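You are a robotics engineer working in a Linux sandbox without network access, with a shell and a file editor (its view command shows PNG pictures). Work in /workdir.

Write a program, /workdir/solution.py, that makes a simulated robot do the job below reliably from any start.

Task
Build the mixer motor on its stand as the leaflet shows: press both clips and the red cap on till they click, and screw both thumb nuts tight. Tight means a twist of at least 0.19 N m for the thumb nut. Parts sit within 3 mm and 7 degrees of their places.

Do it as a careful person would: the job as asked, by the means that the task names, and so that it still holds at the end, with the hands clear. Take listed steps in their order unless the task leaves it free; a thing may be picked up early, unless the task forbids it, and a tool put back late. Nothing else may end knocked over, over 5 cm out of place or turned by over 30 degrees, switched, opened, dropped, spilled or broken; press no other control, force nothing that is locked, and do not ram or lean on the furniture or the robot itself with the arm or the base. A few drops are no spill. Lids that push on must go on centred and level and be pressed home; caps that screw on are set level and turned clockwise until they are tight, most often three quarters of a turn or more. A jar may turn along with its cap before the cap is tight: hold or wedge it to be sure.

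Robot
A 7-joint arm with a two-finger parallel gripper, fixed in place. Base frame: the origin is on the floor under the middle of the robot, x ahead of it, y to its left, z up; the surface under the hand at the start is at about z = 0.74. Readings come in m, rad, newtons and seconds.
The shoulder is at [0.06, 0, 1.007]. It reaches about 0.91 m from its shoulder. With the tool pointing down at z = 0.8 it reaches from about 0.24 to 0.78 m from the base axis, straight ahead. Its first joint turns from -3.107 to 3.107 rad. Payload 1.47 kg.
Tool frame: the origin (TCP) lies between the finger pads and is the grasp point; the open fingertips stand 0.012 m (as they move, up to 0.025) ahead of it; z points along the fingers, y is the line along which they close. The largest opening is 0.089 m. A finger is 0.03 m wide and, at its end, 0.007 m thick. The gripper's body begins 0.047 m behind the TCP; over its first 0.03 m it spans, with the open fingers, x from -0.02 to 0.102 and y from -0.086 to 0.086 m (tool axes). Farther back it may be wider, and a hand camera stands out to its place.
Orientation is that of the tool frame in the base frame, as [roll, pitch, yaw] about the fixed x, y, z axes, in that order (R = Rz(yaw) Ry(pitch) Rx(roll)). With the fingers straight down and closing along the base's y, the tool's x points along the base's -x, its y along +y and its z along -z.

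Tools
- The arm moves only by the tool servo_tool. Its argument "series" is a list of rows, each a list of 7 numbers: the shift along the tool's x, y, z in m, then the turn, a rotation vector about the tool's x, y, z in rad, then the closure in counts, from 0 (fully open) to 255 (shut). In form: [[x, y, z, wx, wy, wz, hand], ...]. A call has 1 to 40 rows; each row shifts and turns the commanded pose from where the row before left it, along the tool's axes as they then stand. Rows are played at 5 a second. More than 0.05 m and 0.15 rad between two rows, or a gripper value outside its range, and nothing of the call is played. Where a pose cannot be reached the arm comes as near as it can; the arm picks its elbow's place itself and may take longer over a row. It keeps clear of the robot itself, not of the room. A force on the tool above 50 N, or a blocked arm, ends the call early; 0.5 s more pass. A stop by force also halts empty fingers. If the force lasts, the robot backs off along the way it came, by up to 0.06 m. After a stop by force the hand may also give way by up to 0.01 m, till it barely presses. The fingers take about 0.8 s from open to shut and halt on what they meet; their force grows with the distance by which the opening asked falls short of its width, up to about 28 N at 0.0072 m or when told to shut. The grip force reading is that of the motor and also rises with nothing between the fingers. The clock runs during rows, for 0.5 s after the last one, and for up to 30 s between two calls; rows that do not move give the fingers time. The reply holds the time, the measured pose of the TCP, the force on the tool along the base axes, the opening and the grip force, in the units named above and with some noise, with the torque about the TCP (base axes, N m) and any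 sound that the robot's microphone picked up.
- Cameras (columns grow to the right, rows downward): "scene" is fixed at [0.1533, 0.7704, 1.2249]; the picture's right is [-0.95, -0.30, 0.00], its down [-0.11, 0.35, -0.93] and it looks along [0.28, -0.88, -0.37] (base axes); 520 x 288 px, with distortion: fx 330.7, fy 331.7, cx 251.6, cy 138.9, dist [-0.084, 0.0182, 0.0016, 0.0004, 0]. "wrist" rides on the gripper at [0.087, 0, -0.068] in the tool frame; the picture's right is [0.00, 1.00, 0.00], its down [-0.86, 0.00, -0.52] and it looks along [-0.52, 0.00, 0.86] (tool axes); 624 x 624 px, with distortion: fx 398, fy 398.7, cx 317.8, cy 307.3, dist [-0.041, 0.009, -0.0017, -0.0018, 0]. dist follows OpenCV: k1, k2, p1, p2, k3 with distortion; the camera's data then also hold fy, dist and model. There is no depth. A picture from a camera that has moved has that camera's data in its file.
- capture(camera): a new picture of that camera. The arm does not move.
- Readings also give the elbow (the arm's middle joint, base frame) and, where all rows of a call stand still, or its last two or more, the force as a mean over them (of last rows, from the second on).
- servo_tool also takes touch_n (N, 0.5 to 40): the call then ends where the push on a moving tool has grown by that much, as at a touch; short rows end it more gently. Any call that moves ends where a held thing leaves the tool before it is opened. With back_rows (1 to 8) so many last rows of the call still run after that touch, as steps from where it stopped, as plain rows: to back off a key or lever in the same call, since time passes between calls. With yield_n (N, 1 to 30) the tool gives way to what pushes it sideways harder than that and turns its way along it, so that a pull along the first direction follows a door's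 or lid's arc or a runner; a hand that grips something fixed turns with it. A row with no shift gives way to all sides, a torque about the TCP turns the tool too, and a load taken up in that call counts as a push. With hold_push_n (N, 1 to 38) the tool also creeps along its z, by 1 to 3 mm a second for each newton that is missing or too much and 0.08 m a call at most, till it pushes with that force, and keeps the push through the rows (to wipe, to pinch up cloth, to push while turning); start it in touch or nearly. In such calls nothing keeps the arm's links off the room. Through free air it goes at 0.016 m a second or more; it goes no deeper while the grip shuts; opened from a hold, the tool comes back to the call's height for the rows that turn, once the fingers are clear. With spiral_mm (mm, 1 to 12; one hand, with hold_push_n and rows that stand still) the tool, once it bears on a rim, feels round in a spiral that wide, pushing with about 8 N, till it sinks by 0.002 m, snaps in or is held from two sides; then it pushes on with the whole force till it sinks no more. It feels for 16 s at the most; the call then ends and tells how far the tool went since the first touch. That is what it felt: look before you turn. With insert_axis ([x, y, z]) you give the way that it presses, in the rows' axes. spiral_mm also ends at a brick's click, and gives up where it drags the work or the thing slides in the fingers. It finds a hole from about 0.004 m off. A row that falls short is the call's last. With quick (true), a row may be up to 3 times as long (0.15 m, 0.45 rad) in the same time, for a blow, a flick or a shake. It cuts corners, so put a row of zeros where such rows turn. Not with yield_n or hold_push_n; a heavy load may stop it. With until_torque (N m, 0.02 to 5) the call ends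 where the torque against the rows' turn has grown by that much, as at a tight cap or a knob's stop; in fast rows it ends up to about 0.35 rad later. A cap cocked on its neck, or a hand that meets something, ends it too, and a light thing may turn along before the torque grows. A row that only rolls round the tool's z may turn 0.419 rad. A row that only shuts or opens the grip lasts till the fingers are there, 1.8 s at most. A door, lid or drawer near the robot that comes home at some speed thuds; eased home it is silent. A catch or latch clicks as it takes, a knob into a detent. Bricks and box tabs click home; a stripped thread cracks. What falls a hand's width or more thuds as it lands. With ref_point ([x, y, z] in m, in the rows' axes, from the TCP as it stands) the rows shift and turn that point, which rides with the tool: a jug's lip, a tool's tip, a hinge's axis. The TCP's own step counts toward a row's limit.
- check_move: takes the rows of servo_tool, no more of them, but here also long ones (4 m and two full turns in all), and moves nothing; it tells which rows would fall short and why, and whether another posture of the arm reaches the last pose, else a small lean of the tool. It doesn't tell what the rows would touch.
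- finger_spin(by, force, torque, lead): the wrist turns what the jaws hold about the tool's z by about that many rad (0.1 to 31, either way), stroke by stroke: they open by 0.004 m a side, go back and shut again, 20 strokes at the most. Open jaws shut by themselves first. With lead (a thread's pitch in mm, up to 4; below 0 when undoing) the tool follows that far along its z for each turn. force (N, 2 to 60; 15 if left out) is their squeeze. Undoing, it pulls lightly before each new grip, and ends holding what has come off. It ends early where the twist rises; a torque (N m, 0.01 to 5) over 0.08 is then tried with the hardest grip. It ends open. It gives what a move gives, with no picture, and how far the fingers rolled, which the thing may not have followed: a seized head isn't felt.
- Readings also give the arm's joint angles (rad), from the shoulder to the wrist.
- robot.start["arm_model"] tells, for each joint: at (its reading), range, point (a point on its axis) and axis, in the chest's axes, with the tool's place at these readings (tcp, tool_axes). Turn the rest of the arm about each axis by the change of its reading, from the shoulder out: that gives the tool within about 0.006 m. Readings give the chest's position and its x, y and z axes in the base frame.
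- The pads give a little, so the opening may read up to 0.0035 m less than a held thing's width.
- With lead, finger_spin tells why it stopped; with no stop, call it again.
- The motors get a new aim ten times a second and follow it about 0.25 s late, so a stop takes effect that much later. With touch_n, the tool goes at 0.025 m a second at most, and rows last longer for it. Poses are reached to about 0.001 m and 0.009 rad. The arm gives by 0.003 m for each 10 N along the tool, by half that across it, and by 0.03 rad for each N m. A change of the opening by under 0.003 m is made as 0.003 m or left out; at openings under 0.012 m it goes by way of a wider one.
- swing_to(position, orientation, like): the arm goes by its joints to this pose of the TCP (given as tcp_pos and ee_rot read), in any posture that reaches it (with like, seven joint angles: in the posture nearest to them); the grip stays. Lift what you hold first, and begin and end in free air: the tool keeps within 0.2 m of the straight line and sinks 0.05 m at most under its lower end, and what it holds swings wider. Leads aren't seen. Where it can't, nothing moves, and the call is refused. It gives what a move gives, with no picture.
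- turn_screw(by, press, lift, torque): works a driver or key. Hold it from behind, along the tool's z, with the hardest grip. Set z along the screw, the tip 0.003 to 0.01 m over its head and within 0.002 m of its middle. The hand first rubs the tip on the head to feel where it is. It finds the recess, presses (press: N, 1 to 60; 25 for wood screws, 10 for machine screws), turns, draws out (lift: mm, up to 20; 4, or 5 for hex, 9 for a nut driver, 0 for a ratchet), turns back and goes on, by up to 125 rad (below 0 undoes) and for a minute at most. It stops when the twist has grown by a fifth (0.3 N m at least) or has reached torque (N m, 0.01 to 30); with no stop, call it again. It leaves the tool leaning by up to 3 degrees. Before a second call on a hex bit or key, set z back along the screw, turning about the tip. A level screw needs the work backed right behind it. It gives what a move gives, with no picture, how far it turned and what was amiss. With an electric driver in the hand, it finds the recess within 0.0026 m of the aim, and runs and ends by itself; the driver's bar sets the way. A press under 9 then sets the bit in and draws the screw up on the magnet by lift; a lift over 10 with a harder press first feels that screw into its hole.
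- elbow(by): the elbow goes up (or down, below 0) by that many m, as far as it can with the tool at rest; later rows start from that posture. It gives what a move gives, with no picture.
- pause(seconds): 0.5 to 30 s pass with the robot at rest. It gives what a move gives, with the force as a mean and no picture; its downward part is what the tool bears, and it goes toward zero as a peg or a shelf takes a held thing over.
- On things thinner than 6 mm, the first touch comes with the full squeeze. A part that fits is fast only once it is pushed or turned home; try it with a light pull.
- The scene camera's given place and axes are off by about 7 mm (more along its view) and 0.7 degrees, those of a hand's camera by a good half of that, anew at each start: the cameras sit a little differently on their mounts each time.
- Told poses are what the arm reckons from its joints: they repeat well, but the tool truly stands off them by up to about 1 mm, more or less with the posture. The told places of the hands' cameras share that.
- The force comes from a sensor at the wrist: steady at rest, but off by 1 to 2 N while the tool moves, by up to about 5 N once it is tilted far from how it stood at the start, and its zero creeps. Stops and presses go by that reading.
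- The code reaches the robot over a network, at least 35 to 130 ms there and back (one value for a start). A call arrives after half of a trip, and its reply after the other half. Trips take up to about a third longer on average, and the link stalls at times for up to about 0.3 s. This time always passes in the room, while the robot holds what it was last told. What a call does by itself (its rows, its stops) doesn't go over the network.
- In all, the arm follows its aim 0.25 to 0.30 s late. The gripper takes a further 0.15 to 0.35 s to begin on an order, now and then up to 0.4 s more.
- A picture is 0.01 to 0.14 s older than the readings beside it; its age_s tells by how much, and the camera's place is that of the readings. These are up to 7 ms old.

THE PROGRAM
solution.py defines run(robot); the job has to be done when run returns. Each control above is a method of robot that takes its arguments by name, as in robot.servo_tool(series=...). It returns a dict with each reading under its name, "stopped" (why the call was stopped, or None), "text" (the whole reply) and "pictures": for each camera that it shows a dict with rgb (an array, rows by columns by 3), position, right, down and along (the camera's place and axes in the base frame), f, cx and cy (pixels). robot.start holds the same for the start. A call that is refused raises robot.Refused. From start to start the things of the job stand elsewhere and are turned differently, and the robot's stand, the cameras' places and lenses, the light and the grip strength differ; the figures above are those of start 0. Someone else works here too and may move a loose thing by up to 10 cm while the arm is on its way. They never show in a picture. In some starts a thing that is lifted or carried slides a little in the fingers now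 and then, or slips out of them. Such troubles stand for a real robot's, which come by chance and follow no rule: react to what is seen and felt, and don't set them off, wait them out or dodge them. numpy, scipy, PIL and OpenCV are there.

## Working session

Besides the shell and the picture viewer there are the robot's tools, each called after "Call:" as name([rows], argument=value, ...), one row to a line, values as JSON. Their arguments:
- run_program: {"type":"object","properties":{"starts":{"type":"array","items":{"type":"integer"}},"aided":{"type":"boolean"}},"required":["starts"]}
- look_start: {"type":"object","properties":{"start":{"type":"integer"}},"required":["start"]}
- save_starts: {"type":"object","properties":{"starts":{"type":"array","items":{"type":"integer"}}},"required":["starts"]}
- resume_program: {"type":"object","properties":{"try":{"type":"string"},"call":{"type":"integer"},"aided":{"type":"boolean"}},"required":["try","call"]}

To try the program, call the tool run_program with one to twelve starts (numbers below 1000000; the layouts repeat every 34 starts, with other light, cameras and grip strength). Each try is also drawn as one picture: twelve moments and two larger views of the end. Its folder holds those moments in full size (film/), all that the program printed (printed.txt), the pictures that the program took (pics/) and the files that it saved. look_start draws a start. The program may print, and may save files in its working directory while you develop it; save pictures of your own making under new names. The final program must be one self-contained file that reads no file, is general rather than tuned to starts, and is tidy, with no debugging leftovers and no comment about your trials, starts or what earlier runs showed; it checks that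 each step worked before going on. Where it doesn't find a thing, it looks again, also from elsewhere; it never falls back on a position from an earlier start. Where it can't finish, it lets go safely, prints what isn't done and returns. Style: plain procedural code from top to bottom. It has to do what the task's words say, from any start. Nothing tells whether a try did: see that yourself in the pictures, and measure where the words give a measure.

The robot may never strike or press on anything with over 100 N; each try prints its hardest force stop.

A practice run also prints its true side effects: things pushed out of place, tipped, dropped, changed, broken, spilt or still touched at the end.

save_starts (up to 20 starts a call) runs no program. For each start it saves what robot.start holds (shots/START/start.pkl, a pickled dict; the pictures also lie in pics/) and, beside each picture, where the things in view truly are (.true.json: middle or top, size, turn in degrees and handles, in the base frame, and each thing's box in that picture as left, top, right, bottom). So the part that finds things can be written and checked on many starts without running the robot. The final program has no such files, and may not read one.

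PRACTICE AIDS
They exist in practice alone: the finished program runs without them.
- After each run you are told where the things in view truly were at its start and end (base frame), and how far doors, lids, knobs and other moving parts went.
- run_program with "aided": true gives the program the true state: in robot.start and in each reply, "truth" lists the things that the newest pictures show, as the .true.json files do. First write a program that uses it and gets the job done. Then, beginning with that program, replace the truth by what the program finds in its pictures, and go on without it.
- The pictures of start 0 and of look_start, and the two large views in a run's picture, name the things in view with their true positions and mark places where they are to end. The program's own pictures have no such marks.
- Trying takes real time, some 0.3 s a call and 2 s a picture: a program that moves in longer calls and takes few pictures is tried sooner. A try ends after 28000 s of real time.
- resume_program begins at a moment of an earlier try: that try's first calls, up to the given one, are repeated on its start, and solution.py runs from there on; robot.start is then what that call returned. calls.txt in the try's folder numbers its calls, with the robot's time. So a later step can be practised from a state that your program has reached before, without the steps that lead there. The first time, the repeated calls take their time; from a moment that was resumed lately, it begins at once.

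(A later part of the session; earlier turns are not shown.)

```bash
cd /workdir && ls && wc -l src/*.py && cat mk.sh exp_main.py
```

```text
__pycache__
cal_test.py
data.py
dev.py
devlib.py
exp_main.py
lg.py
lib.py
lying.py
m1.py
m2.py
m3.py
m4.py
measure.py
mk.sh
offline.py
pics
pr.sh
recal.py
resume.txt
runs
see.py
shots
sm.py
solution.py
src
start0
t1.py
t10.py
t11.py
t12.py
t13.py
t14.py
t15.py
t16.py
t17.py
t18.py
t19.py
t2.py
t3.py
t4.py
t5.py
t6.py
t7.py
t8.py
t9.py
tmp
tools.py
  185 src/10_geometry.py
  151 src/20_models.py
  185 src/30_vision.py
  264 src/40_arm.py
  250 src/45_find.py
  201 src/50_look.py
  249 src/60_plan.py
  290 src/70_handle.py
   93 src/80_main.py
 1868 total
#!/bin/bash
cd /workdir; cat src/*.py > lib.py
import sys; sys.path.insert(0,'/workdir')
import lib
from lib import *
import dev, traceback
np.set_printoptions(suppress=True,linewidth=200)
def run(robot):
    job=dev.start(robot)
    try:
        if not job.parts:
            survey(job)
            say(job,'SURVEY',[p.kind.name+str(job.robot.miss(p.kind,p.pose) if 0 else '') for p in job.parts if p.pose is None])
        build(job)
    except Exception: traceback.print_exc(file=sys.stdout)
    say(job,'END',fitted_count(job))
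    print(' '*3000+'.')
```

```bash
cd /workdir && cat src/10_geometry.py src/20_models.py
```

```text
"""Builds the mixer motor on its stand. Lengths are in millimetres, angles in degrees."""
import functools
import itertools
from types import SimpleNamespace as Record

import cv2
import numpy as np
from scipy.optimize import least_squares
from scipy.spatial.transform import Rotation

# ---------------------------------------------------------------- poses and solids

X, Y, Z = np.eye(3)
DOWN = np.diag([-1.0, 1.0, -1.0])


def unit(v):
    return v / np.maximum(np.linalg.norm(v, axis=-1, keepdims=True), 1e-12)


def rot(axis, degrees):
    return cv2.Rodrigues(unit(np.asarray(axis, float)) * np.radians(degrees))[0]


def rotvec(R):
    return Rotation.from_matrix(R).as_rotvec()


def angle_of(R):
    return np.degrees(np.arccos(np.clip((np.trace(R[:3, :3]) - 1) / 2, -1, 1)))


def between(a, b):
    return np.degrees(np.arccos(np.clip(unit(a) @ unit(b), -1, 1)))


def turn_onto(a, b):
    """The shortest rotation that takes direction a to direction b."""
    axis = np.cross(a, b)
    if np.linalg.norm(axis) < 1e-9:
        axis = np.cross(a, X if abs(a[0]) < 0.9 else Y)
    return rot(axis, between(a, b))


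def frame(p=(0, 0, 0), R=None):
    T = np.eye(4)
    T[:3, 3] = p
    if R is not None:
        T[:3, :3] = R
    return T


def inverse(T):
    return frame(-T[:3, :3].T @ T[:3, 3], T[:3, :3].T)


def apply(T, points):
    return np.asarray(points, float) @ T[:3, :3].T + T[:3, 3]


def shifted(T, by):
    return frame(T[:3, 3] + by, T[:3, :3])


def heading(v):
    return np.degrees(np.arctan2(v[1], v[0]))


def box(x0, x1, y0, y1, z0, z1):
    return "box", (min(x0, x1), max(x0, x1), min(y0, y1), max(y0, y1), z0, z1)


def tube(outer, inner, z0, z1, x=0.0, y=0.0):
    return "tube", (x, y, outer, inner, z0, z1)


def distance_to(solids, P):
    """Signed distance of points from a union of solids."""
    best = np.full(P.shape[:-1], np.inf)
    x, y, z = P[..., 0], P[..., 1], P[..., 2]
    for kind, (a, b, c, d, z0, z1) in solids:
        dz = np.maximum(z0 - z, z - z1)
        if kind == "box":
            dx, dy = np.maximum(a - x, x - b), np.maximum(c - y, y - d)
        else:
            r = np.hypot(x - a, y - b)
            dx = dy = np.maximum(r - c, d - r) if d else r - c
        far = np.maximum(dx, 0) ** 2 + np.maximum(dz, 0) ** 2
        if kind == "box":
            far = far + np.maximum(dy, 0) ** 2
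        best = np.minimum(best, np.sqrt(far) + np.minimum(np.maximum(np.maximum(dx, dy), dz), 0))
    return best


def hidden(solids, P, eye, skin=0.12):
    """Tells for each point whether a solid stands between it and the eye."""
    D = eye - P
    D = np.where(np.abs(D) < 1e-9, 1e-9, D)
    cut = np.zeros(len(P), bool)

    def slab(axis, low, high):
        s, t = (low + skin - P[:, axis]) / D[:, axis], (high - skin - P[:, axis]) / D[:, axis]
        return np.minimum(s, t), np.maximum(s, t)

    def disc(x, y, radius):
        px, py = P[:, 0] - x, P[:, 1] - y
        square = D[:, 0] ** 2 + D[:, 1] ** 2
        middle = -(px * D[:, 0] + py * D[:, 1]) / square
        half = np.sqrt(np.maximum(middle ** 2 - (px ** 2 + py ** 2 - radius ** 2) / square, 0))
        return middle - half, middle + half

    for kind, (a, b, c, d, z0, z1) in solids:
        spans = [slab(2, z0, z1)] + ([slab(0, a, b), slab(1, c, d)] if kind == "box" else [disc(a, b, c - skin)])
        enter = np.maximum(np.max([s[0] for s in spans], 0), 0)
        leave = np.minimum(np.min([s[1] for s in spans], 0), 1)
        meets = enter < leave
        if kind == "tube" and d:
            bore = disc(a, b, d + skin)
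            meets &= (enter < bore[0]) | (leave > bore[1])
        cut |= meets
    return cut


def sharp_edges(solids, step):
    """Points on the edges of a union of solids, with the edges' directions."""
    points, ways = [], []
    for kind, (a, b, c, d, z0, z1) in solids:
        if kind == "box":
            limits = np.array([[a, b], [c, d], [z0, z1]])
            for axis, i, j in itertools.product(range(3), range(2), range(2)):
                n = max(int((limits[axis, 1] - limits[axis, 0]) / step), 1)
                P = np.zeros((n, 3))
                P[:, axis] = np.interp((np.arange(n) + 0.5) / n, [0, 1], limits[axis])
                P[:, axis - 1], P[:, axis - 2] = limits[axis - 1, i], limits[axis - 2, j]
                points.append(P)
                ways.append(np.tile(np.eye(3)[axis], (n, 1)))
        else:
            for radius, z in itertools.product((c, d) if d else (c,), (z0, z1)):
                t = np.linspace(0, 2 * np.pi, 4 * max(int(1.57 * radius / step), 3), endpoint=False)
                points.append(np.c_[a + radius * np.cos(t), b + radius * np.sin(t), z + 0 * t])
                ways.append(np.c_[-np.sin(t), np.cos(t), 0 * t])
    P, W = np.vstack(points), np.vstack(ways)
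    u = np.where(np.abs(W[:, 2:]) > 0.5, X, Z)
    v = np.cross(W, u)
    filled = sum(distance_to(solids, P + 0.15 * (i * u + j * v)) < 0 for i in (-1, 1) for j in (-1, 1))
    keep = filled % 2 == 1
    return P[keep], W[keep]


def flanks(solids, eye, step):
    """Points on the lines along which round solids turn away from the eye."""
    points = [np.zeros((0, 3))]
    for kind, (x, y, radius, _, z0, z1) in solids:
        away = np.hypot(eye[0] - x, eye[1] - y)
        if kind == "tube" and away > 1.05 * radius and z1 - z0 >= step:
            n = int((z1 - z0) / step)
            z = z0 + (np.arange(n) + 0.5) / n * (z1 - z0)
            for side in (-1, 1):
                t = np.arctan2(eye[1] - y, eye[0] - x) + side * np.arccos(radius / away)
                points.append(np.c_[x + radius * np.cos(t) + 0 * z, y + radius * np.sin(t) + 0 * z, z])
    return np.vstack(points)


def skin_points(solids, step):
    """Points spread over the surface of a union of solids."""
    points = []
    for kind, (a, b, c, d, z0, z1) in solids:
        def spread(low, high):
            return np.linspace(low, high, int((high - low) / step) + 2)
        if kind == "box":
            points.append(np.stack(np.meshgrid(spread(a, b), spread(c, d), spread(z0, z1)), -1).reshape(-1, 3))
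        else:
            for radius in spread(d, c):
                t, z = np.meshgrid(np.linspace(0, 2 * np.pi, int(6.3 * radius / step) + 6)[1:], spread(z0, z1))
                points.append(np.c_[a + radius * np.cos(t.ravel()), b + radius * np.sin(t.ravel()), z.ravel()])
    P = np.vstack(points)
    return P[distance_to(solids, P) > -0.2]


def shape(solids, step, soft=()):
    """A model for fitting. Soft solids take up room, but have no clear edges."""
    points, ways = sharp_edges(solids, step)
    return Record(solids=solids + list(soft), edged=solids, step=step, points=points, ways=ways)


# ---------------------------------------------------------------- shapes of the fixtures, the hand and the parts
# Bench axes: the origin is on the mat under the stand's middle, x runs through the studs, y toward the leaflet.

MAT_HEIGHT = 740.0
STUD, STUD_TOP = 38.0, 148.0
TIGHT, THREAD = 0.3, 8.0
SIDES = (-1, 1)

STAND = shape(
    [box(-65, 65, -45, 45, 0, 6), tube(32, 14, 6, 22), tube(14, 5.4, 6, 16)]
    + [s for k in SIDES for s in (box(k * 29, k * 46, -8, 8, 6, 22), tube(2.9, 0, 22, STUD_TOP, k * STUD))]
    + [tube(4.3, 0, 6, 10, i * 56, j * 36) for i in SIDES for j in SIDES], 2.5)
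LABEL = box(-35, 35, -45, -31, 0, 6.3)
BOARD = shape([box(-130, 130, -110, 110, 0, 9), tube(17, 5.3, 9, 27, 85, 62),
               tube(2.5, 0, 9, 18, -95.3, 70), tube(2.5, 0, 9, 18, -35.3, 70)], 4)
LEAFLET = [box(-210, 210, 0, 300, -200, 0)]
LEAFLET_FOOT = Record(solids=[], edged=[], step=5, ways=np.array(([X] * 50 + [Y] * 60) * 2), points=np.array(
    [p for margin in (0, 7.5) for p in [(x, margin, 0) for x in range(-196, 200, 8)]
     + [(k * (210 - margin), y, 0) for k in SIDES for y in range(10, 250, 8)]], float))
BOARD_NEAR = frame((-245, -35, 0))
LEAFLET_NEAR = frame((20, 92.4, 6.3), rot(X, 60))
MAT_LOW, MAT_HIGH = np.array([-440.0, -205.0]), np.array([440.0, 292.0])

BODY = [box(-21, 27, -50, 50, -75, -47), box(-31, 31, -51, 51, -115, -75), box(-38, 38, -48, 48, -152, -115),
        box(-56, -28, -18, 18, -124, -78), box(68, 107, -15, 15, -100, -63), box(30, 75, -7, 7, -130, -88),
        tube(39, 0, -200, -150), box(-11, 11, -57, -35, -181, -158)]


def tip_ahead(opening):
    """How far the fingertips stand ahead of the TCP; they swing on 55 mm links."""
    return np.sqrt(55 ** 2 - (opening / 2 - 9) ** 2) - 29.9


def fingers(opening):
    y, z = opening / 2, tip_ahead(opening)
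    return [s for k in SIDES for s in (box(-15, 15, k * y, k * (y + 6.5), z - 19, z),
                                       box(-15.5, 15.5, k * y, k * (y + 11.5), z - 42, z - 19))]


def linkage(opening):
    y, z = opening / 2, tip_ahead(opening)
    swing = np.arcsin((y - 9) / 55) + 0.515
    corner_y, corner_z = 36 + 54.4 * np.sin(swing), 54.4 * np.cos(swing) - 91
    return [s for k in SIDES for s in (box(-16, 16, k * y, k * (y + 22), z - 53, z - 39),
                                       box(-16, 16, k * (y + 5), k * (y + 34), z - 70, z - 49),
                                       box(-8, 8, k * 35, k * corner_y, corner_z - 20, corner_z + 14))]


def ears(z0, z1):
    return [s for k in SIDES for s in (tube(7, 3.3, z0, z1, k * STUD), box(k * 28.5, k * 32, -4, 4, z0, z1))]


def grip(centre, across, width, reach, cost=0.0):
    """A place to pinch: its middle, the line of closing (None: any line across the part's axis) and the width.

    reach gives the half sizes of the faces that the pads may touch, level and upright.
    """
    return Record(centre=np.array(centre, float), across=across, width=width, reach=reach, cost=cost)


def ring_grips(z0, z1, ear_cost):
    middle, half = (z0 + z1) / 2, (z1 - z0) / 2
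    return [grip((0, 0, middle), rot(Z, a) @ Y, 59, (0, half), abs(a) / 20) for a in (0, -20, 20, -38, 38, -54, 54)] + [
        grip((k * STUD, 0, middle), rot(Z, a) @ Y, 14, (0, half), ear_cost) for k in SIDES for a in (0, -30, 30, -54, 54)]


def kind_of(name, count, solids, colours, spot, rests, grips, round_=False, flips=(), soft=()):
    """colours: all that the part shows; spot: a telling colour, its radius and its heights over the ground;
    rests: the part's directions that may point up as it lies; flips: half turns that leave it the same."""
    model = shape(solids, 1.0 if count > 1 else 1.8, soft)
    top = max(size[5] for _, size in model.solids)
    middle = frame((0, 0, top / 2))
    skin = skin_points(model.solids, 2)
    radius = np.linalg.norm(skin - middle[:3, 3], axis=1).max()
    return Record(name=name, count=count, model=model, top=top, skin=skin,
                  radius=radius, middle=middle[:3, 3], anchor=Z * (top / 2 if top < 100 else 100), colours=colours.split(), spot=spot, grips=grips, round=round_, turns={},
                  rests=[unit(np.array(up, float)) for up in rests],
                  same=[np.eye(4)] + [middle @ frame(R=rot(axis, 180)) @ inverse(middle) for axis in flips])


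ON_EAR = (0.59, 0.81, 0)
CAP = kind_of("red cap", 1, [tube(20, 17.6, 0, 11), tube(20, 0, 11, 13)], "red", ("red", 19, (10,)), [Z, -Z, X],
              [grip((0, 0, 6.5), None, 40, (0, 6))], True)
PLATE = kind_of(
    "brush plate", 1,
    [tube(29.4, 12.4, 0, 4)] + ears(0, 4) + [s for k in SIDES for s in (
        tube(7.5, 5.9, 4, 10.5, k * 21.5), box(-8, 8, k * 27, k * 32.4, 0, 4), box(-5.2, 5.2, k * 30.3, k * 31.5, 4, 11.5),
        box(-6.3, -5.2, k * 12.7, k * 31.5, 4, 11.5), box(5.2, 6.3, k * 12.7, k * 31.5, 4, 11.5))],
    "brown copper brass", ("brown", 28, (4,)), [Z, -Z],
    [grip((0, 0, 7.8), Y, 64.8, (6, 3.7))] + [grip((0, k * 22, 7.8), X, 12.6, (9, 3.7), 2) for k in SIDES]
    + [grip((k * 21.5, 0, 7.2), rot(Z, a) @ Y, 15, (0, 3.2), 2) for k in SIDES for a in (0, -30, 30)], flips=[Z])
BAFFLE = kind_of("air baffle", 1, [tube(29.5, 26.7, 0, 30)] + ears(0, 30), "dark", ("dark", 32, (20,)), [Z, ON_EAR],
                 ring_grips(0, 30, 4), flips=[Z, X, Y])
STATOR = kind_of("stator", 1, [tube(29.4, 19, 9, 45)] + ears(9, 45), "copper dark light", ("dark light copper", 30, (40,)),
                 [Z, ON_EAR], ring_grips(9, 45, 0)[:7], flips=[Z, X, Y],
                 soft=[tube(4, 0, 0, 54, *(rot(Z, a) @ Y * 22 * k)[:2]) for k in SIDES for a in (-45, -22, 0, 22, 45)])
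ARMATURE = kind_of(
    "armature", 1,
    [tube(5, 0, 0, 14.5), tube(6.4, 0, 14.5, 22), tube(24.6, 0, 22, 28.5), tube(17.4, 0, 42, 80),
     tube(11, 0, 97, 120.3), tube(6.3, 0, 120.3, 128), tube(5, 0, 128, 139.6)],
    "copper brown dark light", ("copper", 14, (100, 70, 18)), [Z, (1, 0, -0.13)],
    [grip((0, 0, 108.5), None, 22, (0, 11)), grip((0, 0, 61), None, 35, (0, 18), 2)], True,
    soft=[tube(14, 0, 28.5, 42), tube(15.5, 0, 80, 89), tube(10, 0, 89, 97)])
COLLAR = kind_of("collar", 1, [tube(29.6, 26, 0, 18)] + ears(0, 18), "light", ("light", 32, (14,)), [Z, ON_EAR],
                 ring_grips(0, 18, 4), flips=[Z, X, Y])
BRIDGE = kind_of(
    "bridge", 1,
    [tube(17, 14, 22, 33), tube(14, 7, 22, 27.5)]
    + [s for k in SIDES for s in (tube(7, 3.3, 0, 27, k * STUD), box(k * 15, k * 33.5, -5.9, 5.9, 22, 27))],
    "light", ("light", 18, (28, 8)), [Z, -Z, (0, 1, -0.4)],
    [grip((0, 0, 27.5), rot(Z, a) @ Y, 34, (0, 5.5), abs(a) / 20) for a in (0, -22, 22, -45, 45)]
    + [grip((k * STUD, 0, 13.5), rot(Z, a) @ Y, 14, (0, 13), 5) for k in SIDES for a in (0, -30, 30, -60, 60)], flips=[Z])
NUT = kind_of("thumb nut", 2, [tube(12.7, 3.2, 17, 28), tube(6, 3.2, 0, 17)], "brass light", ("brass", 12, (22, 8)),
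              [Z, -Z, X, (1, 0, 0.39)], [grip((0, 0, 22.5), None, 25.4, (0, 5.5)), grip((0, 0, 8), None, 12, (0, 8), 1)], True)
BEARING = kind_of("bearing", 2, [tube(13, 11.1, 0, 8), tube(11.1, 7.1, 0.3, 7.7), tube(7.1, 5.1, 0, 8)],
                  "blue light dark", ("blue", 11, (8,)), [Z, X], [grip((0, 0, 4), None, 26, (0, 4))], True, [X])
CLIP = kind_of("clip", 2, [box(-8.8, 8.8, -6.5, 6.5, 11.3, 13)] + [box(k * 7.1, k * 8.8, -6.5, 6.5, 0, 11.3) for k in SIDES],
               "blue", ("blue", 9, (9,)), [Z, -Z, X, Y],
               [grip((0, 0, 6.5), X, 17.6, (6.5, 6.5))] + [grip((k * 8, 0, 6.5), Y, 13, (0.8, 6.5), 1) for k in SIDES], flips=[Z])
CHOKE = kind_of("choke", 2, [tube(5.3, 0, 0, 18)], "copper brown dark light", ("copper brown dark light", 6.5, (10,)), [Z, X],
                [grip((0, 0, 9), None, 10.6, (0, 9))], True, [X])
BRUSH = kind_of("brush", 2, [box(-3.95, 3.95, -8.4, 8.4, 0, 16)], "dark", ("dark", 8, (10,)), [Z, Y, X],
                [grip((0, 0, 8), X, 8, (8.4, 8)), grip((0, 0, 8), Y, 16.8, (4, 8), 1)], flips=[Z, X, Y])
KINDS = [CAP, PLATE, ARMATURE, BAFFLE, STATOR, COLLAR, BRIDGE, NUT, BEARING, CLIP, BRUSH, CHOKE]


def seat_for(kind, x, y, z, fall, host=None):
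    """Where a part belongs, how far above that it may be let go, and the kind of part that takes it (None: the stand)."""
    return Record(kind=kind, pose=frame((x, y, z)), fall=fall, host=host)


SEATS = ([seat_for(BEARING, 0, 0, 16, 24), seat_for(ARMATURE, 0, 0, 7, 1, BEARING), seat_for(BAFFLE, 0, 0, 22, 48),
          seat_for(STATOR, 0, 0, 43, 16), seat_for(COLLAR, 0, 0, 88, 4), seat_for(PLATE, 0, 0, 106, 3)]
         + [seat_for(CHOKE, k * 21.5, 0, 110, 2, PLATE) for k in SIDES]
         + [seat_for(BRUSH, 0, k * 20.6, 110, 2, PLATE) for k in SIDES]
         + [seat_for(CLIP, 0, k * 22, 116, 2, PLATE) for k in SIDES]
         + [seat_for(BRIDGE, 0, 0, 110, 3), seat_for(BEARING, 0, 0, 137.5, 4, BRIDGE), seat_for(CAP, 0, 0, 138.5, 2, BRIDGE)]
         + [seat_for(NUT, k * STUD, 0, 137.5, 1) for k in SIDES])


def middle_of(kind, T):
    return apply(T, kind.middle)


def difference(kind, A, B):
    """The distance and the angle between two poses of a part, not counting turns that leave it the same."""
    turns = [(inverse(A) @ B @ S)[:3, :3] for S in kind.same]
    angle = min(between(Z, R[:, 2]) if kind.round else angle_of(R) for R in turns)
    return np.linalg.norm(middle_of(kind, A) - middle_of(kind, B)), angle
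```

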